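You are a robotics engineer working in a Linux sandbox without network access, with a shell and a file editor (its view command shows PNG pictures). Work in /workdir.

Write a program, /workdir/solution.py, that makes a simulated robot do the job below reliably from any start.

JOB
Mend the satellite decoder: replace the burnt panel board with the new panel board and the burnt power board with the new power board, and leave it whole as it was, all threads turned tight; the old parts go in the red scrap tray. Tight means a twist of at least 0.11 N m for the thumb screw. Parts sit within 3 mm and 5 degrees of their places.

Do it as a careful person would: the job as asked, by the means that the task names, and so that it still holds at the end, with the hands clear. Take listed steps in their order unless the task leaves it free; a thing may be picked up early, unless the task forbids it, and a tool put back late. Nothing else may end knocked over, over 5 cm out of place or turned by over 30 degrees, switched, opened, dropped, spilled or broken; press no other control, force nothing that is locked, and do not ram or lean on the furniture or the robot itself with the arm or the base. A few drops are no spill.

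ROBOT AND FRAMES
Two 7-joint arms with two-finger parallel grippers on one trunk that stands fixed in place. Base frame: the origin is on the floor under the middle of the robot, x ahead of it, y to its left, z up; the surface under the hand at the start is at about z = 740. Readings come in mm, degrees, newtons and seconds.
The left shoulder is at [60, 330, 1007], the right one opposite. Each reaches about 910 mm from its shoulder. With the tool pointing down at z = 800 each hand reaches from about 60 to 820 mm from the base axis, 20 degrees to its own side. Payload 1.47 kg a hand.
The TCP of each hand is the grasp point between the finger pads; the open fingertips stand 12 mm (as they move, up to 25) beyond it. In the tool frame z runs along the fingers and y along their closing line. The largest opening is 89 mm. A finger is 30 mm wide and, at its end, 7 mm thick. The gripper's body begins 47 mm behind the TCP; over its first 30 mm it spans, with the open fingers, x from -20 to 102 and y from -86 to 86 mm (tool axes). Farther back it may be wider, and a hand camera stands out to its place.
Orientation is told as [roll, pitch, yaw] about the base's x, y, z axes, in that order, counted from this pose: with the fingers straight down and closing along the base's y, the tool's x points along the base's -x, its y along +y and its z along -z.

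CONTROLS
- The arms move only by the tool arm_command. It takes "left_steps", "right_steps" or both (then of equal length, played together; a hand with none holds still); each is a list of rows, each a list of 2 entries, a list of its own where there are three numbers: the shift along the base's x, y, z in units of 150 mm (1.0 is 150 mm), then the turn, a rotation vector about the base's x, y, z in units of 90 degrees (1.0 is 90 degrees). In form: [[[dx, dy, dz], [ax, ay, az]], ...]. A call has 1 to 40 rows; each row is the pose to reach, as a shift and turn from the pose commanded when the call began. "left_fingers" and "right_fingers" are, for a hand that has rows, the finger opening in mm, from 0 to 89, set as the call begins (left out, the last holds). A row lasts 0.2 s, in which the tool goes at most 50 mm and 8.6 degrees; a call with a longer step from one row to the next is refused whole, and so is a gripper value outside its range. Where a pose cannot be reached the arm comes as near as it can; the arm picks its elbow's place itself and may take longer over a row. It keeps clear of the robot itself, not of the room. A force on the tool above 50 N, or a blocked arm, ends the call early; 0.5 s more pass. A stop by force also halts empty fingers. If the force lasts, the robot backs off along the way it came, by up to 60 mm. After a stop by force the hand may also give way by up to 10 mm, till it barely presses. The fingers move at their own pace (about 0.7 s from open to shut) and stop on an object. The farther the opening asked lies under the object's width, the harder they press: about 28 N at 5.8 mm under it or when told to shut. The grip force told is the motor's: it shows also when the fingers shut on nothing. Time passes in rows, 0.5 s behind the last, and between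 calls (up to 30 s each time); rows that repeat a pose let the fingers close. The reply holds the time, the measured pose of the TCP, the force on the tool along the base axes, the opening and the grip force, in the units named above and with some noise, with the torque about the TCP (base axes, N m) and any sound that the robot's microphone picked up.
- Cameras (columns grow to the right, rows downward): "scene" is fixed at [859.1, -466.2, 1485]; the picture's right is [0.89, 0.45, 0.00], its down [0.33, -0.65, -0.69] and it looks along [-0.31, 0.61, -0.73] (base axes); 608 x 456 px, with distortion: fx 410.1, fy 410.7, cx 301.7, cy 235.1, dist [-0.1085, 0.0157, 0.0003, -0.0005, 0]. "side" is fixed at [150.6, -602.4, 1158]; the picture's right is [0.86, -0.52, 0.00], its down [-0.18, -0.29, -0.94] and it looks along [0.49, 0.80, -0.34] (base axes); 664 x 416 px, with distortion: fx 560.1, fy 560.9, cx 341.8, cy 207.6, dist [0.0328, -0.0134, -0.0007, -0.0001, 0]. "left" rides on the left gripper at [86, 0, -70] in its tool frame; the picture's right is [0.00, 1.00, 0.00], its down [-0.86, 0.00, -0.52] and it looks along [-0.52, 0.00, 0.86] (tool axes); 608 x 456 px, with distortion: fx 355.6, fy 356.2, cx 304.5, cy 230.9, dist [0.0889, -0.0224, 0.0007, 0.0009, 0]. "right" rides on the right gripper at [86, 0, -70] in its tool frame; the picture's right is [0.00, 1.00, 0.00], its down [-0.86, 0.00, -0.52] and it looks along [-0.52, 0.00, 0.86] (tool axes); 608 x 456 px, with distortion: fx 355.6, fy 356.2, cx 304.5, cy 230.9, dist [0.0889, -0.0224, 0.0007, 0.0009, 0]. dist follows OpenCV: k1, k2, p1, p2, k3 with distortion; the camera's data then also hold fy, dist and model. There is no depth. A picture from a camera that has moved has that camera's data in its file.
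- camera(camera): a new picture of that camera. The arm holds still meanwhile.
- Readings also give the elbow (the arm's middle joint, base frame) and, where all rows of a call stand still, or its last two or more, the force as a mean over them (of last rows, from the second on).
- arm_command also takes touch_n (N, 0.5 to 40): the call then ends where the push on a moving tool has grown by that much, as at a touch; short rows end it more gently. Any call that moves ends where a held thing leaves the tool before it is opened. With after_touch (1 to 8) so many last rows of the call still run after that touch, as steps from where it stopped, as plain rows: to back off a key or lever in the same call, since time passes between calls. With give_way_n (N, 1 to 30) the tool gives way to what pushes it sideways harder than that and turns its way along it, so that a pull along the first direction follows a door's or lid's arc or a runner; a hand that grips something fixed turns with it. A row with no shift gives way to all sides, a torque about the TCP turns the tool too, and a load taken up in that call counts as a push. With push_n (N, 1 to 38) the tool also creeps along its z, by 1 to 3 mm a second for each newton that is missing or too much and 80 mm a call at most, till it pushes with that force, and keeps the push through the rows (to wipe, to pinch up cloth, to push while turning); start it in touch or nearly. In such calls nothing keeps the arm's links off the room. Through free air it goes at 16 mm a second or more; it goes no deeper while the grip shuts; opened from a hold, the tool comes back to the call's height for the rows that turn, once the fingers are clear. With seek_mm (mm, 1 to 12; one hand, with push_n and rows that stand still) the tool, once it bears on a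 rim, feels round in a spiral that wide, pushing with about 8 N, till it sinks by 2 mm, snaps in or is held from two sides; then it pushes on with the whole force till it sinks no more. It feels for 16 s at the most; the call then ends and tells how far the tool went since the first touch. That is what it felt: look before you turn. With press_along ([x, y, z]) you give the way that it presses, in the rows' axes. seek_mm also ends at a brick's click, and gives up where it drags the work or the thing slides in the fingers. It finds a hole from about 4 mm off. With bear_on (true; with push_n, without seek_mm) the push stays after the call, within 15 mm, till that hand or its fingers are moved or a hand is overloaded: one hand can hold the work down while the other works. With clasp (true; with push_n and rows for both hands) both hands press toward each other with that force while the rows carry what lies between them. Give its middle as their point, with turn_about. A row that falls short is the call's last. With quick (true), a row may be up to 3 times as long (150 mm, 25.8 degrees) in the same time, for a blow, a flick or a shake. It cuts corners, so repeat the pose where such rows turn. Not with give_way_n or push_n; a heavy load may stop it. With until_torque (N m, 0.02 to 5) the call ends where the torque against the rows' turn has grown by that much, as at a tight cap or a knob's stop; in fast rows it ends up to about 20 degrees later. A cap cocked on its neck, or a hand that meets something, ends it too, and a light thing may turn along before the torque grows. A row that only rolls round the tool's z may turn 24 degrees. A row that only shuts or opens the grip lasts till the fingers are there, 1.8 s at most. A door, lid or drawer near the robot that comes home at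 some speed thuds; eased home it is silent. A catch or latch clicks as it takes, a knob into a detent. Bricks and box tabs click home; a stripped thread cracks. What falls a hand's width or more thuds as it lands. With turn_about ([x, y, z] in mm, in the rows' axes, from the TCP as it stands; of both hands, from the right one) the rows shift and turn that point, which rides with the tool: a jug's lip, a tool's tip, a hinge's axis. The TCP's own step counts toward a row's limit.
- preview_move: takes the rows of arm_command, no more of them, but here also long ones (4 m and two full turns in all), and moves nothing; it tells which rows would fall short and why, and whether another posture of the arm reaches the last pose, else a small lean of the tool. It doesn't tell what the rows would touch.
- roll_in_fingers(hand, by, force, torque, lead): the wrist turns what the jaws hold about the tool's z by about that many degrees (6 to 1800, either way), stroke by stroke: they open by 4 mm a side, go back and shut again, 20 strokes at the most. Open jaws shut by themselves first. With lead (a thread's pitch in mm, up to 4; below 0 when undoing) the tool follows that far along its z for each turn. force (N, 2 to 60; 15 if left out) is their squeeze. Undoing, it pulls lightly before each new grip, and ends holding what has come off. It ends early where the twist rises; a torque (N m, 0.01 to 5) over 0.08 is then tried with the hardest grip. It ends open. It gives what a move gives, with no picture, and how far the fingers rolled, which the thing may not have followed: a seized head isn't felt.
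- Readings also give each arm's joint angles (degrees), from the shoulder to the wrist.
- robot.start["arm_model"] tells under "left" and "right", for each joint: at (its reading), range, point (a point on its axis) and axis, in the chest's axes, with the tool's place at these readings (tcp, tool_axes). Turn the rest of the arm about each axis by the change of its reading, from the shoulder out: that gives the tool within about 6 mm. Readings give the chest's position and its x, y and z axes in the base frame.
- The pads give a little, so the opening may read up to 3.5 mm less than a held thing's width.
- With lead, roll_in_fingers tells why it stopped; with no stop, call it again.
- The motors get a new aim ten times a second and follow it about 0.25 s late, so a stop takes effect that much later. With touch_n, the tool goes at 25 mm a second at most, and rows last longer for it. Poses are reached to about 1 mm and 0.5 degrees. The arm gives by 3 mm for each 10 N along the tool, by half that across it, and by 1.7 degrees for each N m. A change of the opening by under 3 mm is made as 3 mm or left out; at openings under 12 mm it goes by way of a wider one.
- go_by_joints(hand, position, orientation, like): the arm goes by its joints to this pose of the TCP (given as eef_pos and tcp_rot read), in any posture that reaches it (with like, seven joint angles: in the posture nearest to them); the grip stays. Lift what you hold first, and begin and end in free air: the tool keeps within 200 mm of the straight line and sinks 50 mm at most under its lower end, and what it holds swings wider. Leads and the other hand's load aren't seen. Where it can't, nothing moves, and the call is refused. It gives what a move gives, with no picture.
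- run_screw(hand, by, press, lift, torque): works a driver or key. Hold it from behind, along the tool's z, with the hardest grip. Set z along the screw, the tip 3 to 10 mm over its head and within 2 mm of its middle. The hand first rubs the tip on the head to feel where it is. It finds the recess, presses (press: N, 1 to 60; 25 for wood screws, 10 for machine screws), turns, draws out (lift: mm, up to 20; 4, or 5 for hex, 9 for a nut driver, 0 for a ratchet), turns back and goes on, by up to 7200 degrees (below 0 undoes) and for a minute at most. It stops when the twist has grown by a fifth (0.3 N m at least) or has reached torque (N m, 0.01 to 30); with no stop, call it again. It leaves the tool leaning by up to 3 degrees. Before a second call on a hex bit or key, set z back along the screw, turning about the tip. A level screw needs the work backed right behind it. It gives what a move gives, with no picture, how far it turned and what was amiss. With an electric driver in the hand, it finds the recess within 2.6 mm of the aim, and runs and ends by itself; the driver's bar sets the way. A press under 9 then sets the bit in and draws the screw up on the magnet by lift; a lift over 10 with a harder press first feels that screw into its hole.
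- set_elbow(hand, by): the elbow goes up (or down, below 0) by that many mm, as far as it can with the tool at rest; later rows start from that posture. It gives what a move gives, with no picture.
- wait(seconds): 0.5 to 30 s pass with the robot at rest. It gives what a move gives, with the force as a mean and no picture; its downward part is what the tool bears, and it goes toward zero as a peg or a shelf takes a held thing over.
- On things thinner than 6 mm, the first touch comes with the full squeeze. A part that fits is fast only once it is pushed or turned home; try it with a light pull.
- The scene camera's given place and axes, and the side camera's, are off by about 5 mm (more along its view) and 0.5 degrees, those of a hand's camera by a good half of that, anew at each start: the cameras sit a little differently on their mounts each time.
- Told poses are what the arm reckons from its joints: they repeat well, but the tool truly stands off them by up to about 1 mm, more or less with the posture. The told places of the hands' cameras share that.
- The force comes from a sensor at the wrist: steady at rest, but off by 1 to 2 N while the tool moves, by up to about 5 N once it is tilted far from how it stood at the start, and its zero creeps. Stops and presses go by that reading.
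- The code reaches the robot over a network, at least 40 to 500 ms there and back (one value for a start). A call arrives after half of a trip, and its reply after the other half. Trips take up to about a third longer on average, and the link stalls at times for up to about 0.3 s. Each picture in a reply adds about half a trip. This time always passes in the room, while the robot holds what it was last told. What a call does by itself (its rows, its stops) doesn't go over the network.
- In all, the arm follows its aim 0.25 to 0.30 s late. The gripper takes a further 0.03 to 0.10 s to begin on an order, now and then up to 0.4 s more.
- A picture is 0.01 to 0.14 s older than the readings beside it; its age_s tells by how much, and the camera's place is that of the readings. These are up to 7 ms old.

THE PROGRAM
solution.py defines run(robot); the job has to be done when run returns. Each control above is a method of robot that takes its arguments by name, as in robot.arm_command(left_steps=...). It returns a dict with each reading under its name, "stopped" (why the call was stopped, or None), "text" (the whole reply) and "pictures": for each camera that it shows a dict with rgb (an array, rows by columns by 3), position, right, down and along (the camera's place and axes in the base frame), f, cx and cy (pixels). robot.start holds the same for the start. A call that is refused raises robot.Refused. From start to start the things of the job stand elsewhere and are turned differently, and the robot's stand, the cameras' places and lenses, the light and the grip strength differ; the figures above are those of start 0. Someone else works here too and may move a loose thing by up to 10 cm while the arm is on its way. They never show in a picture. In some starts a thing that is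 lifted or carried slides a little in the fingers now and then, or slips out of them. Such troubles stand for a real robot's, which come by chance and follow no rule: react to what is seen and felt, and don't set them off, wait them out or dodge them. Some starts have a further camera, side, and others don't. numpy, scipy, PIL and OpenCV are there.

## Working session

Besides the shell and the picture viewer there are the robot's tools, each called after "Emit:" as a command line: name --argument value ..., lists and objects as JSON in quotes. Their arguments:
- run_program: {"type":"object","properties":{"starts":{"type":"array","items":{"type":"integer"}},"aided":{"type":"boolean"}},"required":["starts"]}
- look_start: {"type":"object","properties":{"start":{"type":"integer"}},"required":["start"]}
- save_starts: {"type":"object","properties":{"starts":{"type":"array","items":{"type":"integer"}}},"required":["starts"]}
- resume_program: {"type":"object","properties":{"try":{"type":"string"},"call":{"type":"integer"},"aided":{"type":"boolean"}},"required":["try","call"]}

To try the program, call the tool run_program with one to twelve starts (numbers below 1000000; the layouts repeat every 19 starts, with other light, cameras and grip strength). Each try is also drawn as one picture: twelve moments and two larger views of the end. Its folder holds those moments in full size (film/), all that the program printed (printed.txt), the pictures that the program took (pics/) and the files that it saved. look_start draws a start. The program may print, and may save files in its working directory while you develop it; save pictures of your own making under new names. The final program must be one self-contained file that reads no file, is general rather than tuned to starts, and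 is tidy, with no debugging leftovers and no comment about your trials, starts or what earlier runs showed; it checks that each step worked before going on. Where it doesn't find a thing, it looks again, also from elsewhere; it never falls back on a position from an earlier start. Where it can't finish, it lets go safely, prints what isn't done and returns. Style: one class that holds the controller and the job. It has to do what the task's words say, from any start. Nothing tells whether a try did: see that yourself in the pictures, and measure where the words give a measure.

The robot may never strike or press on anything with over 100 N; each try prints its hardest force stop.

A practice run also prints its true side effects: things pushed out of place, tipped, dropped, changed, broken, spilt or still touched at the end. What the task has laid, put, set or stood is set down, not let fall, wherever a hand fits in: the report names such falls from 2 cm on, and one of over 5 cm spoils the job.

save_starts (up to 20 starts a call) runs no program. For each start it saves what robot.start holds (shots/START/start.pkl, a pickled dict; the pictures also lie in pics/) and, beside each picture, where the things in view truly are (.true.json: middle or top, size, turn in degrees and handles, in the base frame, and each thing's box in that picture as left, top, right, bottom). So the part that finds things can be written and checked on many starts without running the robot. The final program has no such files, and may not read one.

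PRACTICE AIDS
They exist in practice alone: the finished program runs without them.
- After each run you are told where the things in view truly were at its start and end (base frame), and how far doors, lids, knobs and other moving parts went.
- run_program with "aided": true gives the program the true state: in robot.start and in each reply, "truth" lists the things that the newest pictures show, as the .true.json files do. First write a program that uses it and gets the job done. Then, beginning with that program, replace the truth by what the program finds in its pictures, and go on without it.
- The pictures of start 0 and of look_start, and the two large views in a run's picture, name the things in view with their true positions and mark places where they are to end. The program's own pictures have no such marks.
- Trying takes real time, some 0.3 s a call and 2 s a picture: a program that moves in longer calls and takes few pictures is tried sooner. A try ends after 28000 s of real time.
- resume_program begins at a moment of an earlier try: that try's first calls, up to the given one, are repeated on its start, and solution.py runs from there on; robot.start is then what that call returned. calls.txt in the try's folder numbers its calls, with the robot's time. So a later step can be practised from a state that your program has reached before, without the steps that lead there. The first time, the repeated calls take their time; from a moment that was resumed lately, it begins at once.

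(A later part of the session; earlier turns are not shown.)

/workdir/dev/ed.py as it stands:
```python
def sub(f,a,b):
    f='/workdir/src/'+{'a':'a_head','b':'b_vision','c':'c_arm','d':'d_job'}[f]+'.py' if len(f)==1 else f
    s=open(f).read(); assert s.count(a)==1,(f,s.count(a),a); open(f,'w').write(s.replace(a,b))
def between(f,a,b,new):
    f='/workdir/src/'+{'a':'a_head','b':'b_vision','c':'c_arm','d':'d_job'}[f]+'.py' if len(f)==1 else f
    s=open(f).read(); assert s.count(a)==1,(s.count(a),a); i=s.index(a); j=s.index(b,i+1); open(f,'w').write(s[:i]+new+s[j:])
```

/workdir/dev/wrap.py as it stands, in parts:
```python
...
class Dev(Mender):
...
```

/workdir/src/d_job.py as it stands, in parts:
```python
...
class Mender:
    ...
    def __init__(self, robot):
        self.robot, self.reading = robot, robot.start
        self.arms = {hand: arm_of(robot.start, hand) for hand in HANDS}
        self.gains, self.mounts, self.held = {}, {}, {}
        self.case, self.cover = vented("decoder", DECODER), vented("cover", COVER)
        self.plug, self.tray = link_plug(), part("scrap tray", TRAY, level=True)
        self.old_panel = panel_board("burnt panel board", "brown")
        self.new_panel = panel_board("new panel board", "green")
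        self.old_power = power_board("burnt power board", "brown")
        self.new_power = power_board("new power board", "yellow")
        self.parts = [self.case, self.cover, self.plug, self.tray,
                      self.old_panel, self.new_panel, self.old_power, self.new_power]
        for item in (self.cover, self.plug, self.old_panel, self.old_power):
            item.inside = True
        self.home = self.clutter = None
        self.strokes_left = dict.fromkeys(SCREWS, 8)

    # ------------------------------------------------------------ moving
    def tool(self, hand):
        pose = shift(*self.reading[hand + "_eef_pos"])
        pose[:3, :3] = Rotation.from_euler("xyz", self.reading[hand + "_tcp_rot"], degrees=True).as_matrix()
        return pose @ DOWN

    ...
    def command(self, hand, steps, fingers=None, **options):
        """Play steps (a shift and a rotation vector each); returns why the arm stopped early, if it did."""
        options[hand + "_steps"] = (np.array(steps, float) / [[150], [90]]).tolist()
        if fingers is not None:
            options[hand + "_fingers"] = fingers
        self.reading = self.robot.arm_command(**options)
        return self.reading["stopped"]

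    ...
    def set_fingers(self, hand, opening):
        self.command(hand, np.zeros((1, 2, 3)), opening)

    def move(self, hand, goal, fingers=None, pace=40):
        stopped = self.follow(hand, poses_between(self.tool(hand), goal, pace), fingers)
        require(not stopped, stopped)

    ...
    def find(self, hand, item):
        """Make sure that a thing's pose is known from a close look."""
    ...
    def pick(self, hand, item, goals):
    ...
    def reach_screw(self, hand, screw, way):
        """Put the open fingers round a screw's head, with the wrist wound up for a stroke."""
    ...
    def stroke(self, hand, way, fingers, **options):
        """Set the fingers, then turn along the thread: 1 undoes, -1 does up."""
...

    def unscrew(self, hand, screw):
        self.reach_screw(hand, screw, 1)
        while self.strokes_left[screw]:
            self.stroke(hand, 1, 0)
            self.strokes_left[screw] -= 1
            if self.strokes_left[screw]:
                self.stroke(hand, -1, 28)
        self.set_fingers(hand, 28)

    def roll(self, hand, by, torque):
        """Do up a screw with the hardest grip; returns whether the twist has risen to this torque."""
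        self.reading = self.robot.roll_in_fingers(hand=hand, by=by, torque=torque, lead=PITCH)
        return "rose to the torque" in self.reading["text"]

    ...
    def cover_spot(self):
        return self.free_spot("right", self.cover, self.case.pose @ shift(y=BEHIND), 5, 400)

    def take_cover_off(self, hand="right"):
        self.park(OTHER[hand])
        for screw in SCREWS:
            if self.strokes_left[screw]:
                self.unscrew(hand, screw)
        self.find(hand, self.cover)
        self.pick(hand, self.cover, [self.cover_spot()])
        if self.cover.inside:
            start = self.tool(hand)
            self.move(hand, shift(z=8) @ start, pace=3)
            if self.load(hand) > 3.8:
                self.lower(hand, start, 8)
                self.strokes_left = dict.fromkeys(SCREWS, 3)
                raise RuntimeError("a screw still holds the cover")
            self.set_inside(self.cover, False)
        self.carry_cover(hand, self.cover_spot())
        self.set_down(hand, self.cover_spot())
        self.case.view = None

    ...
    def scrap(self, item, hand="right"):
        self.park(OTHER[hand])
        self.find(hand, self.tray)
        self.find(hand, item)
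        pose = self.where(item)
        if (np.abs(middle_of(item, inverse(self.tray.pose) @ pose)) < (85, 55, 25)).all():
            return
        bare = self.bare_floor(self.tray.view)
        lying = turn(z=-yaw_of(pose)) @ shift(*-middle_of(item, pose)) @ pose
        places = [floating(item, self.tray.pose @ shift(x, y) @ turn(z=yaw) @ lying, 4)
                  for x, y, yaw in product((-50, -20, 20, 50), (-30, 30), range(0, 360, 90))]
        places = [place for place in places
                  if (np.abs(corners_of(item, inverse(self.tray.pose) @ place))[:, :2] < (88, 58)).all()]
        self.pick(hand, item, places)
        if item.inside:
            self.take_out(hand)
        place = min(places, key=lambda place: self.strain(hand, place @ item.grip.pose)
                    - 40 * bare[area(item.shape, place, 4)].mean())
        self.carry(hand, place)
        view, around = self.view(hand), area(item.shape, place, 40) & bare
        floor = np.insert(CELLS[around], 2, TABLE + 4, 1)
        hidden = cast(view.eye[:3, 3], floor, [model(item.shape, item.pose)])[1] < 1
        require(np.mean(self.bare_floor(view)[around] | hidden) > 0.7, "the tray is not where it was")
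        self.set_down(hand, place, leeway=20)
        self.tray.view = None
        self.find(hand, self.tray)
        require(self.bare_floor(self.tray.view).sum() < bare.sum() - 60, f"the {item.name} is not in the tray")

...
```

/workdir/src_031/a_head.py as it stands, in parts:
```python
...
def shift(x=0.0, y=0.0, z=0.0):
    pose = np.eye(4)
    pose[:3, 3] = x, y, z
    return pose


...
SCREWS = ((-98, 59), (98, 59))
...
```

Emit:
run_program --starts '[36,37,38,40,42,43,47,48,49,50,51,52]' --aided true

```text
start 36: the program ran to its end; ended at 921 s after 354 calls; force stops 0; side effects: none; picture: runs/034_start36/film.png
truly, at the start (base frame, mm): decoder base middle [629.0, -36.0, 763.0], turned -53.0 degrees; new power board middle [715.0, 181.0, 752.0], turned -44.0 degrees; new panel board middle [450.0, 311.0, 744.0], turned -37.0 degrees; vented cover middle [630.0, -36.0, 774.0], turned -53.0 degrees; thumb screw middle [617.0, 77.0, 789.0], turned -53.0 degrees; thumb screw middle [734.0, -81.0, 789.0], turned -53.0 degrees; red scrap tray top [750.0, -310.0, 744.0], turned -90.0 degrees
truly, at the end (base frame, mm): decoder base middle [628.0, -36.0, 763.0], turned -53.0 degrees; new power board middle [609.0, 18.0, 766.0], turned -53.0 degrees; new panel board middle [587.0, -67.0, 765.0], turned -53.0 degrees; vented cover middle [629.0, -36.0, 774.0], turned -54.0 degrees; thumb screw middle [615.0, 77.0, 789.0], turned -53.0 degrees; thumb screw middle [733.0, -80.0, 789.0], turned -50.0 degrees; burnt panel board middle [705.0, -290.0, 750.0], turned -90.0 degrees; burnt power board middle [727.0, -259.0, 761.0], turned -90.0 degrees; red scrap tray top [750.0, -310.0, 744.0], turned -90.0 degrees
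The decoder is mended.
clock 920.7 calls 354

start 37: the program ran to its end; ended at 826 s after 331 calls; force stops 0; side effects: none; picture: runs/034_start37/film.png
truly, at the start (base frame, mm): decoder base middle [581.0, -36.0, 763.0], turned -39.0 degrees; new power board middle [688.0, 138.0, 752.0], turned -179.0 degrees; new panel board middle [500.0, 295.0, 744.0], turned 134.0 degrees; vented cover middle [581.0, -36.0, 774.0], turned -39.0 degrees; thumb screw middle [541.0, 70.0, 789.0], turned -39.0 degrees; thumb screw middle [693.0, -53.0, 789.0], turned -39.0 degrees; red scrap tray top [750.0, -360.0, 744.0], turned -90.0 degrees
truly, at the end (base frame, mm): decoder base middle [583.0, -38.0, 763.0], turned -38.0 degrees; new power board middle [550.0, 10.0, 766.0], turned -38.0 degrees; new panel board middle [552.0, -78.0, 765.0], turned -38.0 degrees; vented cover middle [583.0, -37.0, 774.0], turned -38.0 degrees; thumb screw middle [540.0, 68.0, 789.0], turned -40.0 degrees; thumb screw middle [695.0, -52.0, 789.0], turned -35.0 degrees; burnt panel board middle [705.0, -340.0, 750.0], turned -90.0 degrees; burnt power board middle [730.0, -309.0, 761.0], turned -90.0 degrees; red scrap tray top [750.0, -360.0, 744.0], turned -90.0 degrees
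The decoder is mended.
clock 826.1 calls 331

start 38: the program ran to its end; ended at 793 s after 334 calls; force stops 0; side effects: none; picture: runs/034_start38/film.png
truly, at the start (base frame, mm): decoder base middle [670.0, 196.0, 763.0], turned -86.0 degrees; new power board middle [433.0, 212.0, 752.0], turned 124.0 degrees; new panel board middle [549.0, 444.0, 744.0], turned 152.0 degrees; vented cover middle [670.0, 196.0, 774.0], turned -86.0 degrees; thumb screw middle [721.0, 297.0, 789.0], turned -86.0 degrees; thumb screw middle [733.0, 101.0, 789.0], turned -86.0 degrees; red scrap tray top [653.0, -124.0, 744.0], turned -168.0 degrees; scrap tray middle [653.0, -124.0, 754.0], turned -168.0 degrees; decoder leaflet middle [901.0, 85.0, 873.0], turned -83.0 degrees
truly, at the end (base frame, mm): decoder base middle [669.0, 195.0, 763.0], turned -86.0 degrees; new power board middle [682.0, 251.0, 766.0], turned -86.0 degrees; new panel board middle [618.0, 192.0, 765.0], turned -86.0 degrees; vented cover middle [670.0, 196.0, 774.0], turned -86.0 degrees; thumb screw middle [720.0, 297.0, 789.0], turned -84.0 degrees; thumb screw middle [732.0, 101.0, 789.0], turned -84.0 degrees; burnt panel board middle [644.0, -178.0, 748.0], turned 11.0 degrees; burnt power board middle [628.0, -97.0, 756.0], turned -168.0 degrees; red scrap tray top [653.0, -124.0, 744.0], turned -168.0 degrees
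The decoder is mended.
clock 793.3 calls 334

start 40: the program ran to its end; ended at 878 s after 359 calls; force stops 0; side effects: none; picture: runs/034_start40/film.png
truly, at the start (base frame, mm): decoder base middle [513.0, 69.0, 763.0], turned -108.0 degrees; new power board middle [703.0, 297.0, 752.0], turned -31.0 degrees; new panel board middle [699.0, 139.0, 744.0], turned -148.0 degrees; vented cover middle [513.0, 69.0, 774.0], turned -108.0 degrees; thumb screw middle [598.0, 144.0, 789.0], turned -108.0 degrees; thumb screw middle [537.0, -42.0, 789.0], turned -108.0 degrees; red scrap tray top [650.0, -260.0, 744.0], turned -90.0 degrees
truly, at the end (base frame, mm): decoder base middle [512.0, 71.0, 763.0], turned -108.0 degrees; new power board middle [545.0, 118.0, 766.0], turned -108.0 degrees; new panel board middle [463.0, 86.0, 765.0], turned -108.0 degrees; vented cover middle [513.0, 71.0, 774.0], turned -108.0 degrees; thumb screw middle [596.0, 146.0, 789.0], turned -108.0 degrees; thumb screw middle [536.0, -40.0, 789.0], turned -105.0 degrees; burnt panel board middle [601.0, -241.0, 748.0], turned -91.0 degrees; burnt power board middle [680.0, -280.0, 756.0], turned -90.0 degrees; red scrap tray top [650.0, -260.0, 744.0], turned -90.0 degrees; scrap tray middle [650.0, -260.0, 754.0], turned -90.0 degrees; control board middle [390.0, -645.0, 756.0], turned -90.0 degrees
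The decoder is mended.
clock 877.4 calls 359

start 42: the program ran to its end; ended at 569 s after 198 calls; force stops 0; side effects: none; picture: runs/034_start42/film.png
truly, at the start (base frame, mm): decoder base middle [546.0, 47.0, 763.0], turned -111.0 degrees; new power board middle [423.0, 366.0, 752.0], turned -24.0 degrees; new panel board middle [647.0, 348.0, 744.0], turned 20.0 degrees; vented cover middle [547.0, 46.0, 774.0], turned -111.0 degrees; thumb screw middle [635.0, 118.0, 789.0], turned -111.0 degrees; thumb screw middle [565.0, -65.0, 789.0], turned -111.0 degrees; red scrap tray top [700.0, -210.0, 744.0], turned -90.0 degrees; scrap tray middle [700.0, -210.0, 754.0], turned -90.0 degrees
truly, at the end (base frame, mm): decoder base middle [429.0, 24.0, 763.0], turned -90.0 degrees; new power board middle [423.0, 366.0, 752.0], turned -24.0 degrees; new panel board middle [647.0, 348.0, 744.0], turned 20.0 degrees; vented cover middle [431.0, 25.0, 774.0], turned -89.0 degrees; thumb screw middle [486.0, 122.0, 794.0], turned -49.0 degrees; thumb screw middle [484.0, -44.0, 794.0], turned 77.0 degrees; red scrap tray top [700.0, -210.0, 744.0], turned -90.0 degrees; control board middle [440.0, -595.0, 756.0], turned -90.0 degrees
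Not done: take the cover off; pull the link plug; put the burnt panel board in the tray; fit the new panel board; put the link plug back; put the burnt power board in the tray; fit the new power board; put the cover back; tighten thumb screw 1; tighten thumb screw 2; put the decoder back where it stood; draw the hands clear
clock 569.2 calls 198

start 43: the program ran to its end; ended at 838 s after 347 calls; force stops 0; side effects: none; picture: runs/034_start43/film.png
truly, at the start (base frame, mm): decoder base middle [567.0, 70.0, 763.0], turned -141.0 degrees; new power board middle [337.0, 192.0, 752.0], turned -149.0 degrees; new panel board middle [636.0, 350.0, 744.0], turned 27.0 degrees; vented cover middle [568.0, 70.0, 774.0], turned -141.0 degrees; thumb screw middle [680.0, 88.0, 789.0], turned -141.0 degrees; thumb screw middle [528.0, -36.0, 789.0], turned -141.0 degrees; red scrap tray top [650.0, -260.0, 744.0], turned -90.0 degrees
truly, at the end (base frame, mm): decoder base middle [568.0, 72.0, 763.0], turned -140.0 degrees; new power board middle [621.0, 95.0, 766.0], turned -140.0 degrees; new panel board middle [535.0, 111.0, 765.0], turned -140.0 degrees; vented cover middle [570.0, 71.0, 774.0], turned -140.0 degrees; thumb screw middle [680.0, 91.0, 789.0], turned -144.0 degrees; thumb screw middle [530.0, -35.0, 789.0], turned -138.0 degrees; burnt panel board middle [600.0, -241.0, 748.0], turned -91.0 degrees; burnt power board middle [680.0, -281.0, 756.0], turned -90.0 degrees; red scrap tray top [650.0, -260.0, 744.0], turned -90.0 degrees; scrap tray middle [650.0, -260.0, 754.0], turned -90.0 degrees; control board middle [390.0, -645.0, 756.0], turned -90.0 degrees
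The decoder is mended.
clock 837.8 calls 347

start 47: the program ran to its end; ended at 828 s after 340 calls; force stops 0; side effects: none; picture: runs/034_start47/film.png
truly, at the start (base frame, mm): decoder base middle [515.0, -5.0, 763.0], turned -76.0 degrees; new power board middle [507.0, 449.0, 752.0], turned 38.0 degrees; new panel board middle [444.0, 244.0, 745.0], turned -25.0 degrees; vented cover middle [515.0, -5.0, 774.0], turned -76.0 degrees; thumb screw middle [547.0, 103.0, 789.0], turned -76.0 degrees; thumb screw middle [594.0, -87.0, 789.0], turned -76.0 degrees; red scrap tray top [650.0, -310.0, 744.0], turned -90.0 degrees; scrap tray middle [650.0, -310.0, 754.0], turned -90.0 degrees; decoder leaflet middle [830.0, 42.0, 873.0], turned -90.0 degrees
truly, at the end (base frame, mm): decoder base middle [515.0, -5.0, 763.0], turned -76.0 degrees; new power board middle [518.0, 52.0, 766.0], turned -76.0 degrees; new panel board middle [466.0, -17.0, 765.0], turned -76.0 degrees; vented cover middle [516.0, -4.0, 774.0], turned -76.0 degrees; thumb screw middle [547.0, 104.0, 789.0], turned -79.0 degrees; thumb screw middle [595.0, -86.0, 789.0], turned -74.0 degrees; burnt panel board middle [607.0, -330.0, 748.0], turned -93.0 degrees; burnt power board middle [680.0, -261.0, 756.0], turned -90.0 degrees; red scrap tray top [650.0, -310.0, 744.0], turned -90.0 degrees; scrap tray middle [650.0, -310.0, 754.0], turned -90.0 degrees
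The decoder is mended.
clock 827.5 calls 340

start 48: the program ran to its end; ended at 886 s after 337 calls; force stops 0; side effects: none; picture: runs/034_start48/film.png
truly, at the start (base frame, mm): decoder base middle [604.0, 33.0, 763.0], turned -49.0 degrees; new power board middle [450.0, 481.0, 752.0], turned 42.0 degrees; new panel board middle [419.0, 274.0, 744.0], turned 156.0 degrees; vented cover middle [604.0, 33.0, 774.0], turned -49.0 degrees; thumb screw middle [583.0, 144.0, 789.0], turned -49.0 degrees; thumb screw middle [711.0, -4.0, 789.0], turned -49.0 degrees; red scrap tray top [700.0, -260.0, 744.0], turned -90.0 degrees; scrap tray middle [700.0, -260.0, 754.0], turned -90.0 degrees
truly, at the end (base frame, mm): decoder base middle [604.0, 31.0, 763.0], turned -49.0 degrees; new power board middle [581.0, 84.0, 766.0], turned -49.0 degrees; new panel board middle [565.0, -2.0, 765.0], turned -49.0 degrees; vented cover middle [605.0, 33.0, 774.0], turned -49.0 degrees; thumb screw middle [583.0, 143.0, 789.0], turned -49.0 degrees; thumb screw middle [712.0, -5.0, 789.0], turned -48.0 degrees; burnt panel board middle [651.0, -240.0, 748.0], turned -91.0 degrees; burnt power board middle [732.0, -240.0, 756.0], turned -90.0 degrees; red scrap tray top [700.0, -260.0, 744.0], turned -90.0 degrees; control board middle [440.0, -645.0, 756.0], turned -90.0 degrees; scrap tray middle [700.0, -260.0, 754.0], turned -90.0 degrees
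The decoder is mended.
clock 885.8 calls 337

start 49: the program ran to its end; ended at 768 s after 324 calls; force stops 0; side effects: none; picture: runs/034_start49/film.png
truly, at the start (base frame, mm): decoder base middle [567.0, 87.0, 763.0], turned -63.0 degrees; new power board middle [471.0, 303.0, 752.0], turned 156.0 degrees; new panel board middle [627.0, 281.0, 744.0], turned 9.0 degrees; vented cover middle [567.0, 87.0, 774.0], turned -63.0 degrees; thumb screw middle [574.0, 200.0, 789.0], turned -63.0 degrees; thumb screw middle [662.0, 26.0, 789.0], turned -63.0 degrees; red scrap tray top [700.0, -210.0, 744.0], turned -90.0 degrees; scrap tray middle [700.0, -210.0, 754.0], turned -90.0 degrees
truly, at the end (base frame, mm): decoder base middle [565.0, 85.0, 763.0], turned -63.0 degrees; new power board middle [556.0, 142.0, 766.0], turned -63.0 degrees; new panel board middle [519.0, 62.0, 765.0], turned -63.0 degrees; vented cover middle [566.0, 87.0, 774.0], turned -63.0 degrees; thumb screw middle [573.0, 199.0, 789.0], turned -67.0 degrees; thumb screw middle [660.0, 23.0, 789.0], turned -78.0 degrees; burnt panel board middle [650.0, -191.0, 748.0], turned -91.0 degrees; burnt power board middle [728.0, -260.0, 756.0], turned -90.0 degrees; red scrap tray top [700.0, -210.0, 744.0], turned -90.0 degrees; control board middle [440.0, -595.0, 756.0], turned -90.0 degrees
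The decoder is mended.
clock 767.5 calls 324

start 50: the program ran to its end; ended at 790 s after 331 calls; force stops 0; side effects: none; picture: runs/034_start50/film.png
truly, at the start (base frame, mm): decoder base middle [656.0, 67.0, 763.0], turned -81.0 degrees; new power board middle [724.0, 311.0, 752.0], turned -109.0 degrees; new panel board middle [630.0, 521.0, 744.0], turned 80.0 degrees; vented cover middle [657.0, 67.0, 774.0], turned -81.0 degrees; thumb screw middle [698.0, 173.0, 789.0], turned -81.0 degrees; thumb screw middle [728.0, -21.0, 789.0], turned -81.0 degrees; red scrap tray top [700.0, -210.0, 744.0], turned -90.0 degrees; scrap tray middle [700.0, -210.0, 754.0], turned -90.0 degrees
truly, at the end (base frame, mm): decoder base middle [657.0, 68.0, 763.0], turned -81.0 degrees; new power board middle [665.0, 124.0, 766.0], turned -81.0 degrees; new panel board middle [606.0, 60.0, 765.0], turned -81.0 degrees; vented cover middle [658.0, 68.0, 774.0], turned -81.0 degrees; thumb screw middle [698.0, 173.0, 789.0], turned -78.0 degrees; thumb screw middle [729.0, -20.0, 789.0], turned -77.0 degrees; burnt panel board middle [657.0, -190.0, 748.0], turned -89.0 degrees; burnt power board middle [729.0, -260.0, 756.0], turned -90.0 degrees; red scrap tray top [700.0, -210.0, 744.0], turned -90.0 degrees; control board middle [440.0, -595.0, 756.0], turned -90.0 degrees
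The decoder is mended.
clock 790.1 calls 331

start 51: the program ran to its end; ended at 810 s after 346 calls; force stops 0; side effects: none; picture: runs/034_start51/film.png
truly, at the start (base frame, mm): decoder base middle [563.0, 55.0, 763.0], turned -135.0 degrees; new power board middle [641.0, 292.0, 752.0], turned -7.0 degrees; new panel board middle [591.0, 509.0, 744.0], turned -121.0 degrees; vented cover middle [563.0, 54.0, 774.0], turned -135.0 degrees; thumb screw middle [673.0, 84.0, 789.0], turned -135.0 degrees; thumb screw middle [535.0, -56.0, 789.0], turned -135.0 degrees; red scrap tray top [650.0, -210.0, 744.0], turned -90.0 degrees; scrap tray middle [650.0, -210.0, 754.0], turned -90.0 degrees
truly, at the end (base frame, mm): decoder base middle [561.0, 54.0, 763.0], turned -135.0 degrees; new power board middle [612.0, 80.0, 766.0], turned -135.0 degrees; new panel board middle [525.0, 90.0, 765.0], turned -135.0 degrees; vented cover middle [563.0, 53.0, 774.0], turned -135.0 degrees; thumb screw middle [671.0, 82.0, 789.0], turned -135.0 degrees; thumb screw middle [532.0, -56.0, 789.0], turned -133.0 degrees; burnt panel board middle [601.0, -230.0, 748.0], turned -91.0 degrees; burnt power board middle [681.0, -261.0, 756.0], turned -90.0 degrees; red scrap tray top [650.0, -210.0, 744.0], turned -90.0 degrees; control board middle [390.0, -595.0, 756.0], turned -90.0 degrees; scrap tray middle [650.0, -210.0, 754.0], turned -90.0 degrees; fence unit panel middle [565.0, -650.0, 766.0], turned -90.0 degrees
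The decoder is mended.
clock 809.6 calls 346

start 52: the program ran to its end; ended at 805 s after 324 calls; force stops 0; side effects: none; picture: runs/034_start52/film.png
truly, at the start (base frame, mm): decoder base middle [575.0, 34.0, 763.0], turned -76.0 degrees; new power board middle [506.0, 463.0, 752.0], turned 149.0 degrees; new panel board middle [366.0, 250.0, 744.0], turned 64.0 degrees; vented cover middle [576.0, 34.0, 774.0], turned -76.0 degrees; thumb screw middle [607.0, 143.0, 789.0], turned -76.0 degrees; thumb screw middle [655.0, -47.0, 789.0], turned -76.0 degrees; red scrap tray top [650.0, -260.0, 744.0], turned -90.0 degrees; scrap tray middle [650.0, -260.0, 754.0], turned -90.0 degrees
truly, at the end (base frame, mm): decoder base middle [574.0, 34.0, 763.0], turned -76.0 degrees; new power board middle [577.0, 91.0, 766.0], turned -76.0 degrees; new panel board middle [524.0, 22.0, 765.0], turned -76.0 degrees; vented cover middle [575.0, 35.0, 774.0], turned -76.0 degrees; thumb screw middle [606.0, 143.0, 789.0], turned -77.0 degrees; thumb screw middle [653.0, -47.0, 789.0], turned -75.0 degrees; burnt panel board middle [604.0, -282.0, 748.0], turned -91.0 degrees; burnt power board middle [681.0, -281.0, 756.0], turned -90.0 degrees; red scrap tray top [650.0, -260.0, 744.0], turned -90.0 degrees; scrap tray middle [650.0, -260.0, 754.0], turned -90.0 degrees; control board middle [390.0, -645.0, 756.0], turned -90.0 degrees
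The decoder is mended.
clock 804.6 calls 324
```

```bash
cd /workdir; python dev/rep.py 034
```

```text
034_start36 The decoder is mended. | 
     248 SLIP cover (-7 149 z24 y5 t0) scr (-109 197 z39 y42 t0) (85 212 z39 y45 t0)
034_start37 The decoder is mended. |
034_start38 The decoder is mended. |
034_start40 The decoder is mended. | 141 NP LAY;
034_start42 Not done: take the cov | 
     91 SLIP cover (0 1 z34 y0 t1) scr (-98 58 z54 y39 t0) (98 56 z54 y41 t0) 109 a screw still holds cover; 134 screw's head is not between fingers; 146 BLOCK screw; 158 BLOCK screw; 169 BLOCK screw; 181 BLOCK screw; 193 BLOCK screw;
034_start43 The decoder is mended. |
034_start47 The decoder is mended. | 214 left NOHOLD NW;
034_start48 The decoder is mended. |
034_start49 The decoder is mended. |
034_start50 The decoder is mended. |
034_start51 The decoder is mended. | 215 left NOHOLD NW;
034_start52 The decoder is mended. |
```

```bash
cd /workdir && W=140 dev/lg 034_start42 88 92 "T (scrap|burnt|new|link|control)"; echo ...; W=140 dev/lg 034_start42 102 135 "T (scrap|burnt|new|link|control)|clear_hands|swing"
```

```text
88 t280 pick>feel r 435.5 20.2 813.0 | 0 0 -90 F -0.4 -0.4 0.5 Tz 0.01 w 64.3 0 q 2 -45 
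89 t282 take_hold>set_fingers r 435.4 20.3 813.2 | 0 0 -90 F -0.5 -0.2 0.3 Tz -0.03 w 40.0 28 q 2 -45 
 T vented cover [(437, 20, 773, -90, 1)]
90 t284 take_cover_off>move r 435.1 20.8 820.8 | 0 0 -90 F -0.3 -0.5 -2.3 Tz 0.0 w 40.0 27 q 2 -45 
 T vented cover [(437, 20, 781, -90, 1)]
 T thumb screw [(494, 118, 797, -51, 1), (494, -78, 797, -49, 1)]
91 t286 carry_cover>slide_cover r 446.9 20.4 825.5 | 0 0 -90 F -0.6 0.1 0.5 Tz 0.0 w 0.0 22 q 2 -47 stopped in row 5 (right hand): the held 
 T decoder base [(436, 19, 763, -90, 0)]
 T vented cover [(437, 19, 774, -90, 1)]
 T thumb screw [(494, 117, 794, -51, 0), (493, -79, 794, -49, 0)]
!!!!! 91 RuntimeError('the right hand has no proper hold of the cover')
===== draw the hands clear 91
92 t288 clear_hands>set_fingers l 471.8 392.2 1107.3 | 0 18 45 F 0.4 0.7 -0.7 Tz 0.02 w 89.0 0 q -22 -149 
...
 recognise cover 3 9s 1.00 0.16 [436. 19. 739.2] yaw -89.9 tilt [ 1.2 -0. ]
 fit confirm 0.99 [435.1 20. 740.3] yaw -90.2 tilt [0.1 0. ] moved [ 0. 0.2 -0.3] [ 0. 0.2 -0.2]
105 t322 pick>move r 435.2 19.3 857.8 | 0 0 -90 F -0.5 -0.1 0.7 Tz 0.01 w 64.0 0 q 4 -46 
106 t326 pick>feel r 435.6 20.4 813.7 | 0 0 -90 F -0.7 -0.4 0.4 Tz 0.01 w 64.0 0 q 2 -46 
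107 t328 take_hold>set_fingers r 435.5 20.6 813.9 | 0 0 -90 F -0.9 -0.7 0.4 Tz 0.02 w 40.0 27 q 2 -46 
 T vented cover [(437, 19, 773, -90, 1)]
108 t330 take_cover_off>move r 436.2 20.3 819.5 | 0 0 -90 F -0.8 0.2 -4.5 Tz 0.01 w 40.0 28 q 2 -47 
 T decoder base [(436, 20, 764, -90, 1)]
 T vented cover [(438, 19, 779, -90, 1)]
 T thumb screw [(493, 118, 795, -51, 1), (493, -78, 795, -49, 1)]
109 t332 take_cover_off>lower r 435.6 21.4 813.9 | 0 0 -90 F -1.5 -1.1 3.4 Tz 0.05 w 40.0 28 q 2 -46 
 T decoder base [(437, 20, 763, -90, 0)]
 T vented cover [(438, 20, 773, -90, 1)]
 T thumb screw [(494, 118, 794, -51, 0), (494, -78, 794, -49, 0)]
!!!!! 109 RuntimeError('a screw still holds the cover')
===== draw the hands clear 109
 T vented cover [(438, 20, 774, -90, 1)]
112 t337 rise>move r 435.2 20.7 887.5 | 0 0 -90 F -0.6 0.0 0.4 Tz 0.0 w 63.7 0 q 2 -46 
===== take the cover off 113
115 t344 look>set_fingers r 413.6 52.1 1014.0 | 0 0 -60 F -0.6 -0.1 0.2 Tz 0.0 w 88.3 0 q 4 -72 
 recognise decoder 1 1s 1.00 0.17 [436.2 20.4 740.3] yaw -90.1 tilt [0.1 0.1]
 fit confirm 1.00 [436.5 19.2 740.1] yaw -89.5 tilt [ 0.2 -0. ] moved [ 1.2 0.3 -0.2] [ 0. -0.1 0.6]
119 t355 reach_screw>move r 494.1 117.5 839.0 | 0 0 66 F -0.2 -0.1 0.7 Tz 0.01 w 28.5 0 q -1 160 
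120 t357 reach_screw>feel r 494.5 117.8 814.8 | 0 0 66 F -0.5 -0.2 0.2 Tz -0.01 w 28.5 0 q -1 160 
121 t362 unscrew>stroke r 494.8 117.7 815.3 | 0 0 26 F -0.2 -0.1 0.1 Tz -0.09 w 15.4 28 q 54 -135 
 T thumb screw [(494, 118, 794, -49, 0), (494, -78, 794, -49, 0)]
122 t367 unscrew>stroke r 495.1 117.4 815.5 | 0 0 66 F -0.6 -0.1 0.4 Tz -0.01 w 28.2 0 q -1 159 
123 t372 unscrew>stroke r 494.8 117.7 815.3 | 0 0 26 F -0.7 -0.3 0.3 Tz -0.14 w 15.4 28 q 55 -135 
124 t376 unscrew>stroke r 495.2 117.6 815.5 | 0 0 66 F -0.7 -0.4 -0.1 Tz 0.0 w 28.2 0 q -1 160 
125 t382 unscrew>stroke r 494.5 117.6 815.5 | 0 0 26 F -1.0 0.2 0.1 Tz -0.1 w 15.4 27 q 55 -135 
126 t383 unscrew>set_fingers r 494.5 117.6 815.5 | 0 0 26 F -0.7 -0.2 0.1 Tz 0.0 w 28.2 0 q 55 -135 
127 t384 rise>move r 494.4 118.3 890.2 | 0 0 26 F -0.3 -0.3 0.2 Tz 0.0 w 28.2 0 q 60 -137 
 fit confirm 0.94 [435.4 19.4 740.3] yaw -89.7 tilt [ 0.2 -0.2] moved [-0.2 -1.1 0.2] [ 0. -0.2 -0.2]
130 t394 reach_screw>move r 494.4 -77.9 839.7 | 0 0 50 F -0.5 0.0 0.4 Tz 0.0 w 28.2 0 q 0 160 
131 t397 reach_screw>feel r 494.9 -78.1 816.4 | 0 0 50 F -0.2 -0.1 0.2 Tz 0.0 w 28.2 0 q 0 160 
132 t401 unscrew>stroke r 494.8 -75.2 817.7 | 0 0 10 F -0.9 3.4 -0.2 Tz -0.04 w 15.7 28 q 52 -139 
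 T decoder base [(429, 24, 763, -90, 0)]
 T vented cover [(430, 23, 774, -90, 1)]
 T thumb screw [(486, 122, 794, -49, 0), (487, -76, 796, -7, 1)]
133 t406 unscrew>stroke r 495.0 -79.0 816.6 | 0 0 50 F -0.5 -0.6 -0.1 Tz 0.0 w 28.2 0 q -3 159 
 T vented cover [(430, 24, 774, -90, 1)]
 T thumb screw [(486, 122, 794, -49, 0), (487, -46, 794, 86, 91)]
134 t411 unscrew>stroke r 495.3 -78.4 817.4 | 0 0 10 F -0.7 -0.3 -0.2 Tz 0.0 w 0.0 21 q 51 -139 
!!!!! 134 RuntimeError("the screw's head is not between the fingers")
===== draw the hands clear 134
```

```bash
cd /workdir && W=140 dev/lg 034_start42 45 86 "T (scrap|burnt|new|link|control)|clear_hands|swing|w 28| fit" | sed 's/unscrew>//'; for f in runs/03[34]*/log.txt; do grep "take_cover_off>move" $f | awk '{printf "%s/%s ", $7,$15}'; done
```

```text
47 t109 stroke r 493.9 116.8 815.2 | 0 0 26 F -0.4 -0.3 0.2 Tz 0.02 w 16.0 28 q 56 -134 
 T thumb screw [(494, 117, 790, -131, 0), (494, -79, 789, -90, 0)]
48 t114 stroke r 494.5 117.1 814.6 | 0 0 66 F -0.1 0.0 0.0 Tz 0.0 w 27.5 0 q -1 159 
49 t118 stroke r 494.3 117.1 815.1 | 0 0 26 F -0.7 0.1 0.1 Tz -0.01 w 15.7 28 q 55 -135 
 T thumb screw [(494, 117, 791, -171, 0), (494, -79, 789, -90, 0)]
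51 t128 stroke r 494.3 117.1 815.8 | 0 0 26 F -0.3 -0.2 0.2 Tz -0.01 w 16.0 28 q 55 -135 
 T thumb screw [(494, 117, 791, 149, 0), (494, -79, 789, -90, 0)]
52 t133 stroke r 493.9 117.5 815.0 | 0 0 66 F 0.0 -0.2 0.3 Tz 0.0 w 27.5 0 q -2 159 
53 t138 stroke r 494.3 117.1 816.0 | 0 0 26 F -0.5 -0.7 -0.2 Tz 0.01 w 16.0 28 q 55 -135 
 T thumb screw [(494, 117, 792, 109, 0), (494, -79, 789, -90, 0)]
54 t143 stroke r 494.2 117.3 814.7 | 0 0 66 F -0.2 -0.1 0.4 Tz 0.0 w 27.5 0 q 0 160 
 T thumb screw [(494, 117, 792, 108, 0), (494, -79, 789, -90, 0)]
55 t148 stroke r 494.1 117.3 815.1 | 0 0 26 F -0.5 -0.2 0.2 Tz 0.02 w 15.7 28 q 56 -135 
 T thumb screw [(493, 118, 793, 69, 0), (494, -78, 789, -90, 0)]
 T thumb screw [(494, 117, 793, 69, 0), (494, -79, 789, -90, 0)]
57 t159 stroke r 494.6 116.6 814.9 | 0 0 26 F -0.2 0.6 -0.5 Tz 0.01 w 16.0 28 q 56 -134 
 T thumb screw [(494, 117, 793, 28, 0), (494, -79, 789, -90, 0)]
59 t169 stroke r 494.4 117.2 816.3 | 0 0 26 F 0.2 -0.4 1.3 Tz 0.0 w 15.7 28 q 56 -135 
 T thumb screw [(494, 118, 794, -12, 0), (494, -79, 789, -90, 0)]
 T thumb screw [(494, 117, 794, -12, 0), (494, -79, 789, -90, 0)]
61 t179 stroke r 494.5 117.1 815.7 | 0 0 26 F -0.1 -0.3 0.3 Tz 0.0 w 15.7 28 q 56 -135 
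 T thumb screw [(494, 117, 794, -52, 0), (494, -79, 789, -90, 0)]
 T thumb screw [(494, 117, 794, -51, 0), (494, -79, 789, -90, 0)]
68 t199 stroke r 494.0 -79.1 816.4 | 0 0 10 F 0.6 -1.3 0.5 Tz 0.02 w 15.7 28 q 52 -138 
 T vented cover [(437, 19, 774, -90, 1)]
 T thumb screw [(494, 117, 794, -51, 0), (493, -79, 790, -129, 0)]
69 t204 stroke r 494.2 -78.7 815.7 | 0 0 50 F 0.0 -0.2 0.2 Tz 0.0 w 27.5 0 q -2 160 
70 t209 stroke r 494.4 -78.8 816.2 | 0 0 10 F -0.1 -2.8 0.1 Tz -0.01 w 16.0 28 q 52 -138 
 T thumb screw [(494, 117, 794, -51, 0), (494, -79, 791, -169, 0)]
71 t214 stroke r 494.2 -78.6 815.5 | 0 0 50 F -0.2 -0.2 0.4 Tz 0.01 w 27.5 0 q -3 159 
72 t219 stroke r 494.1 -78.8 816.2 | 0 0 10 F -0.1 -2.8 0.1 Tz 0.02 w 15.7 28 q 52 -138 
 T vented cover [(437, 20, 774, -90, 1)]
 T thumb screw [(494, 117, 794, -51, 0), (493, -79, 791, 149, 0)]
73 t224 stroke r 494.1 -78.5 815.5 | 0 0 50 F -0.2 -0.1 0.4 Tz 0.0 w 27.5 0 q -3 159 
74 t228 stroke r 494.5 -78.7 816.1 | 0 0 10 F -0.5 -3.1 0.6 Tz -0.01 w 15.7 28 q 51 -139 
 T thumb screw [(494, 117, 794, -51, 0), (493, -79, 792, 110, 0)]
75 t233 stroke r 494.7 -78.9 815.8 | 0 0 50 F -0.3 -0.2 0.4 Tz 0.01 w 27.5 0 q -3 159 
76 t238 stroke r 494.7 -78.9 816.4 | 0 0 10 F -0.1 -3.1 0.1 Tz 0.0 w 16.0 28 q 51 -139 
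 T vented cover [(437, 19, 774, -90, 1)]
 T thumb screw [(494, 117, 794, -51, 0), (494, -79, 793, 71, 0)]
77 t243 stroke r 494.9 -78.8 815.5 | 0 0 50 F -0.2 -0.1 0.1 Tz 0.0 w 27.5 0 q -3 159 
78 t248 stroke r 494.5 -78.8 815.8 | 0 0 11 F -0.3 -1.4 0.1 Tz -0.01 w 15.7 28 q 51 -139 
 T vented cover [(437, 20, 774, -90, 1)]
 T thumb screw [(494, 117, 794, -51, 0), (493, -79, 793, 30, 0)]
80 t258 stroke r 494.7 -78.7 816.4 | 0 0 10 F -0.1 -0.4 0.4 Tz 0.0 w 15.7 28 q 51 -139 
 T thumb screw [(494, 117, 794, -51, 0), (494, -78, 794, -9, 0)]
82 t268 stroke r 494.4 -78.7 816.7 | 0 0 10 F -0.1 -0.3 0.3 Tz 0.01 w 16.0 28 q 50 -139 
 T decoder base [(436, 20, 763, -90, 0)]
 T thumb screw [(494, 117, 794, -51, 0), (493, -78, 794, -49, 0)]
 T thumb screw [(494, 117, 794, -51, 0), (494, -78, 794, -49, 0)]
821.6/-2.4 821.7/-2.5 820.8/-2.9 821.4/-2.1 822.0/-2.5 821.5/-2.3 820.7/-2.4 821.8/-2.0 821.7/-2.6 821.5/-2.6 820.5/-2.7 821.3/-2.3 822.2/-2.4 820.7/-3.0 821.9/-1.8 821.0/-2.7 820.8/-2.3 819.5/-4.5 821.4/-1.9 820.9/-2.3 821.4/-2.4 820.4/-2.4 821.3/-2.5 821.5/-2.4 821.4/-2.7 
```

```bash
cd /workdir && cat dev/x4.py; ls runs/034_start42/state*; cat > dev/x5.py <<'E'

def probe(s):
    h='right'; s.case.view=None
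    s.reach_screw(h,SCREWS[0],-1)
    s.stroke(h,-1,0); s.stroke(h,1,0,until_torque=0.06)
    s.set_fingers(h,28)
    s.reach_screw(h,SCREWS[0],1)
    s.stroke(h,1,0,until_torque=0.06)
    for k in range(3): s.command(h,[((0,0,0.7),(0,0,0))]*3)
    s.command(h,[((0,0,-2.1),(0,0,0))]*3)
    s.set_fingers(h,28)
    s.reach_screw(h,SCREWS[1],1)
    s.set_fingers(h,0)
    for k in range(5): s.command(h,[((0,0,0.7),(0,0,0))]*3)
    s.command(h,[((0,0,0),(0,0,k*10)) for k in range(1,7)])
    s.command(h,[((0,0,0),(0,0,0))]*3)
    s.command(h,[((0,0,-3.5),(0,0,0))]*3)
    s.set_fingers(h,28)
    s.pick(h,s.cover,[s.cover_spot()])
    s.move(h, shift(z=8) @ s.tool(h), pace=3)
Dev.steps=lambda s:[('probe',probe,s)]
E
python build.py dev resume=034_start42:113 extra=dev/x5.py troubles=0
```

```text
def probe(s):
    h='right'
    for _ in range(9):
        s.command(h,[((0,0,-1.3),(0,0,0))]*3)
        log('torque',s.reading['right_wrist_torque'])
        if s.load(h)<-34: break
Dev.steps=lambda s:[('probe',probe,s)]
runs/034_start42/state_0.pkl
runs/034_start42/state_113.pkl
runs/034_start42/state_139.pkl
runs/034_start42/state_151.pkl
runs/034_start42/state_162.pkl
runs/034_start42/state_174.pkl
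runs/034_start42/state_186.pkl
runs/034_start42/state_32.pkl
runs/034_start42/state_41.pkl
runs/034_start42/state_9.pkl
runs/034_start42/state_95.pkl
```

Emit:
resume_program --try "034_start42" --call 113 --aided true

```text
start 42: the program ran to its end; ended at 438 s after 43 calls; force stops 0; side effects: sat cover is still touched; picture: runs/035_start42/film.png
truly, at the start (base frame, mm): decoder base middle [546.0, 47.0, 763.0], turned -111.0 degrees; new power board middle [423.0, 366.0, 752.0], turned -24.0 degrees; new panel board middle [647.0, 348.0, 744.0], turned 20.0 degrees; vented cover middle [547.0, 46.0, 774.0], turned -111.0 degrees; thumb screw middle [635.0, 118.0, 789.0], turned -111.0 degrees; thumb screw middle [565.0, -65.0, 789.0], turned -111.0 degrees; red scrap tray top [700.0, -210.0, 744.0], turned -90.0 degrees; scrap tray middle [700.0, -210.0, 754.0], turned -90.0 degrees
truly, at the end (base frame, mm): decoder base middle [437.0, 20.0, 763.0], turned -89.0 degrees; new power board middle [423.0, 366.0, 752.0], turned -24.0 degrees; new panel board middle [647.0, 348.0, 744.0], turned 20.0 degrees; vented cover middle [438.0, 20.0, 782.0], turned -89.0 degrees; thumb screw middle [493.0, 119.0, 797.0], turned -90.0 degrees; thumb screw middle [495.0, -78.0, 798.0], turned 8.0 degrees; red scrap tray top [700.0, -210.0, 744.0], turned -90.0 degrees; scrap tray middle [700.0, -210.0, 754.0], turned -90.0 degrees; decoder leaflet middle [863.0, 143.0, 873.0], turned -95.0 degrees
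The decoder is mended.
clock 437.5 calls 156
```

```bash
cd /workdir && W=170 dev/lg 035_start42 113 999 "T (scrap|burnt|new|link|control)|clear_hands|swing| fit"
```

```text
 T decoder base [(437, 20, 763, -90, 0)]
 T vented cover [(438, 20, 774, -90, 1)]
 T thumb screw [(494, 118, 794, -51, 0), (494, -78, 794, -49, 0)]
115 t344 look>set_fingers r 413.9 52.1 1014.4 | 0 0 -60 F -0.5 -0.2 0.3 Tz 0.0 w 88.3 0 q 3 -72 
 recognise decoder 1 1s 1.00 0.16 [436.5 20.3 740. ] yaw -89.9 tilt [0. 0.]
 T decoder leaflet [(863, 143, 873, -95, 0)]
119 t351 reach_screw>move r 494.5 118.3 838.1 | 0 0 26 F -0.5 -0.5 0.2 Tz 0.0 w 28.5 0 q 4 -158 
120 t354 reach_screw>feel r 494.3 118.4 815.3 | 0 0 26 F -0.6 -0.1 0.3 Tz 0.0 w 28.5 0 q 4 -158 
121 t359 probe>stroke r 494.0 118.2 814.9 | 0 0 66 F -0.5 -0.9 0.3 Tz 0.0 w 15.7 28 q -54 135 
 T decoder base [(436, 20, 763, -90, 0)]
 T vented cover [(437, 21, 774, -90, 1)]
 T thumb screw [(493, 119, 793, -11, 0), (495, -77, 794, -49, 0)]
122 t363 probe>stroke r 493.9 118.5 815.2 | 0 0 26 F -0.5 -0.2 0.3 Tz 0.0 w 15.7 28 q 3 -158 
 T vented cover [(437, 21, 773, -90, 1)]
 T thumb screw [(493, 119, 794, -50, 0), (495, -77, 794, -49, 0)]
123 t365 probe>set_fingers r 494.2 118.2 815.2 | 0 0 26 F -0.4 -0.2 0.2 Tz -0.01 w 28.2 0 q 3 -158 
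 T thumb screw [(493, 119, 794, -51, 0), (495, -77, 794, -49, 0)]
124 t366 rise>move r 493.9 118.0 889.8 | 0 0 26 F -0.6 -0.3 0.2 Tz -0.01 w 28.2 0 q 4 -158 
127 t376 reach_screw>move r 492.9 118.6 838.7 | 0 0 66 F -0.4 -0.3 0.2 Tz 0.0 w 28.2 0 q 0 160 
128 t379 reach_screw>feel r 493.4 119.0 813.9 | 0 0 66 F -0.5 -0.3 0.0 Tz 0.01 w 28.2 0 q 0 160 
129 t384 probe>stroke r 493.9 119.2 815.2 | 0 0 26 F -0.5 -0.7 0.2 Tz 0.0 w 16.0 28 q 55 -135 
 T vented cover [(437, 21, 773, -89, 1)]
 T thumb screw [(493, 119, 795, -91, 0), (495, -77, 794, -49, 0)]
130 t386 action>probe r 493.8 119.1 814.8 | 0 0 26 F -0.6 -0.3 0.4 Tz 0.0 w 16.0 28 q 55 -135 
 T thumb screw [(493, 119, 794, -91, 0), (495, -77, 794, -49, 0)]
131 t387 action>probe r 494.1 119.1 815.7 | 0 0 26 F -0.6 -0.2 0.2 Tz 0.0 w 16.0 28 q 55 -135 
 T thumb screw [(493, 119, 795, -91, 0), (495, -77, 794, -49, 0)]
132 t389 action>probe r 494.3 118.9 816.7 | 0 0 26 F -0.4 -0.2 0.1 Tz 0.0 w 16.0 28 q 55 -135 
 T thumb screw [(493, 119, 796, -91, 0), (495, -77, 794, -49, 0)]
133 t390 action>probe r 494.0 119.0 814.5 | 0 0 26 F -0.6 -0.5 -0.1 Tz 0.0 w 16.0 28 q 55 -135 
 T thumb screw [(493, 119, 794, -91, 0), (495, -77, 794, -49, 0)]
134 t392 probe>set_fingers r 494.1 118.9 814.6 | 0 0 26 F -0.6 -0.5 0.1 Tz 0.0 w 28.5 0 q 55 -135 
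 T thumb screw [(493, 119, 794, -90, 0), (495, -77, 794, -49, 0)]
135 t394 rise>move r 493.9 118.9 890.4 | 0 0 26 F -0.6 0.1 0.1 Tz 0.0 w 28.5 0 q 58 -138 
138 t403 reach_screw>move r 495.0 -77.0 839.6 | 0 0 50 F -0.6 0.0 0.6 Tz 0.0 w 28.5 0 q -1 160 
139 t406 reach_screw>feel r 495.1 -76.7 815.2 | 0 0 50 F -0.4 0.1 0.2 Tz 0.0 w 28.5 0 q -1 160 
140 t407 probe>set_fingers r 495.2 -76.9 815.4 | 0 0 50 F 0.1 -0.9 0.7 Tz -0.01 w 15.7 28 q -1 160 
 T vented cover [(437, 21, 773, -90, 1)]
 T thumb screw [(493, 119, 794, -90, 0), (494, -77, 794, -49, 0)]
141 t410 action>probe r 494.9 -77.2 815.6 | 0 0 50 F -0.6 -0.3 -0.9 Tz -0.01 w 15.7 28 q -1 160 
 T decoder base [(436, 20, 764, -90, 0)]
 T vented cover [(437, 21, 774, -90, 1)]
 T thumb screw [(493, 119, 794, -91, 0), (494, -77, 794, -49, 0)]
142 t412 action>probe r 495.4 -77.0 817.2 | 0 0 50 F -0.7 -0.3 -0.1 Tz 0.0 w 15.7 28 q -1 160 
 T decoder base [(436, 20, 763, -90, 0)]
 T vented cover [(437, 21, 773, -90, 1)]
 T thumb screw [(493, 119, 794, -91, 0), (494, -77, 796, -49, 0)]
143 t414 action>probe r 495.4 -77.0 817.2 | 0 0 50 F -0.5 -0.3 -0.2 Tz -0.01 w 15.7 28 q -1 160 
144 t416 action>probe r 495.3 -76.9 818.3 | 0 0 50 F -0.5 -0.1 -0.2 Tz 0.0 w 15.7 28 q -1 160 
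 T thumb screw [(493, 119, 794, -91, 0), (494, -77, 797, -49, 0)]
145 t417 action>probe r 495.4 -77.0 819.2 | 0 0 50 F -0.6 -0.3 -0.1 Tz -0.01 w 15.7 28 q -1 160 
146 t419 action>probe r 495.1 -76.6 818.9 | 0 0 110 F -0.5 0.0 0.2 Tz 0.0 w 15.7 28 q 8 103 
 T thumb screw [(493, 119, 794, -91, 0), (495, -77, 797, 11, 0)]
147 t421 action>probe r 495.1 -76.3 818.9 | 0 0 110 F -0.5 0.0 0.3 Tz 0.0 w 15.7 28 q 8 103 
148 t422 action>probe r 495.1 -76.5 815.5 | 0 0 110 F -0.8 -0.3 -0.1 Tz 0.01 w 15.7 28 q 8 103 
 T decoder base [(437, 20, 763, -89, 0)]
 T vented cover [(438, 21, 774, -89, 1)]
 T thumb screw [(493, 119, 794, -90, 0), (495, -77, 794, 8, 0)]
149 t424 probe>set_fingers r 495.1 -76.6 815.5 | 0 0 110 F -0.7 -0.2 0.1 Tz 0.01 w 28.2 0 q 8 103 
 T thumb screw [(493, 119, 794, -90, 0), (495, -77, 794, 7, 0)]
150 t426 rise>move r 494.9 -77.1 890.5 | 0 0 110 F -0.6 -0.1 0.0 Tz 0.0 w 28.2 0 q 8 102 
153 t430 pick>move r 436.7 20.9 857.7 | 0 0 91 F -0.1 -0.4 0.0 Tz 0.0 w 64.0 0 q 1 133 
154 t434 pick>feel r 436.5 19.3 813.9 | 0 0 91 F -0.6 -0.2 0.1 Tz 0.0 w 64.0 0 q 1 133 
155 t436 take_hold>set_fingers r 436.6 19.4 814.1 | 0 0 91 F -0.5 -0.5 0.1 Tz -0.04 w 40.0 28 q 1 133 
 T thumb screw [(493, 119, 794, -90, 0), (495, -77, 794, 8, 0)]
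156 t438 probe>move r 436.7 19.1 822.2 | 0 0 91 F -0.4 -0.1 -2.9 Tz -0.01 w 40.0 28 q 1 133 
 T vented cover [(438, 20, 782, -89, 1)]
 T thumb screw [(493, 119, 797, -90, 1), (495, -78, 798, 8, 1)]
```

```bash
cd /workdir && cat > /tmp/e.py <<'E'
from ed import *
between('d','    def unscrew','    def roll(','''    def follows_pull(self, hand):
        """Grip a screw and pull at it lightly, which also frees one that only hangs in its thread's mouth."""
        load = self.load(hand)
        self.command(hand, [((0, 0, z), (0, 0, 0)) for z in (0, 0, 0, 1, 2, 3, 3, 3, 3, 3, 3, 3)], 0)
        self.set_fingers(hand, 0)
        free = self.load(hand) < load + 1.2
        self.command(hand, [((0, 0, z), (0, 0, 0)) for z in (-1.5, -3)])
        return free

    def unscrew(self, hand, screw):
        """Undo a screw till it is free, and leave it standing in the cover's hole."""
        self.reach_screw(hand, screw, 1)
        for strokes in range(17):
            if strokes % 4 == 0 and self.follows_pull(hand):
                break
            self.stroke(hand, 1, 0)
            self.stroke(hand, -1, 28)
        else:
            raise RuntimeError("the screw does not come free")
        self.set_fingers(hand, 28)

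''')
sub('d','''        for screw in SCREWS:
            if self.strokes_left[screw]:
                self.unscrew(hand, screw)
        self.find(hand, self.cover)
''','''        self.find(hand, self.cover)
        if self.cover.inside:
            for screw in SCREWS:
                self.unscrew(hand, screw)
''')
sub('d','''                self.strokes_left = dict.fromkeys(SCREWS, 3)
''','')
sub('d','''        self.strokes_left = dict.fromkeys(SCREWS, 8)
''','')
sub('d','(-30, 30), range(0, 360, 90)','(-30, 0, 30), range(0, 360, 90)')
E
PYTHONPATH=$PYTHONPATH:/workdir/dev python /tmp/e.py; python build.py dev resume=034_start42:113 last=5 troubles=1
```

```text
(no output)
```

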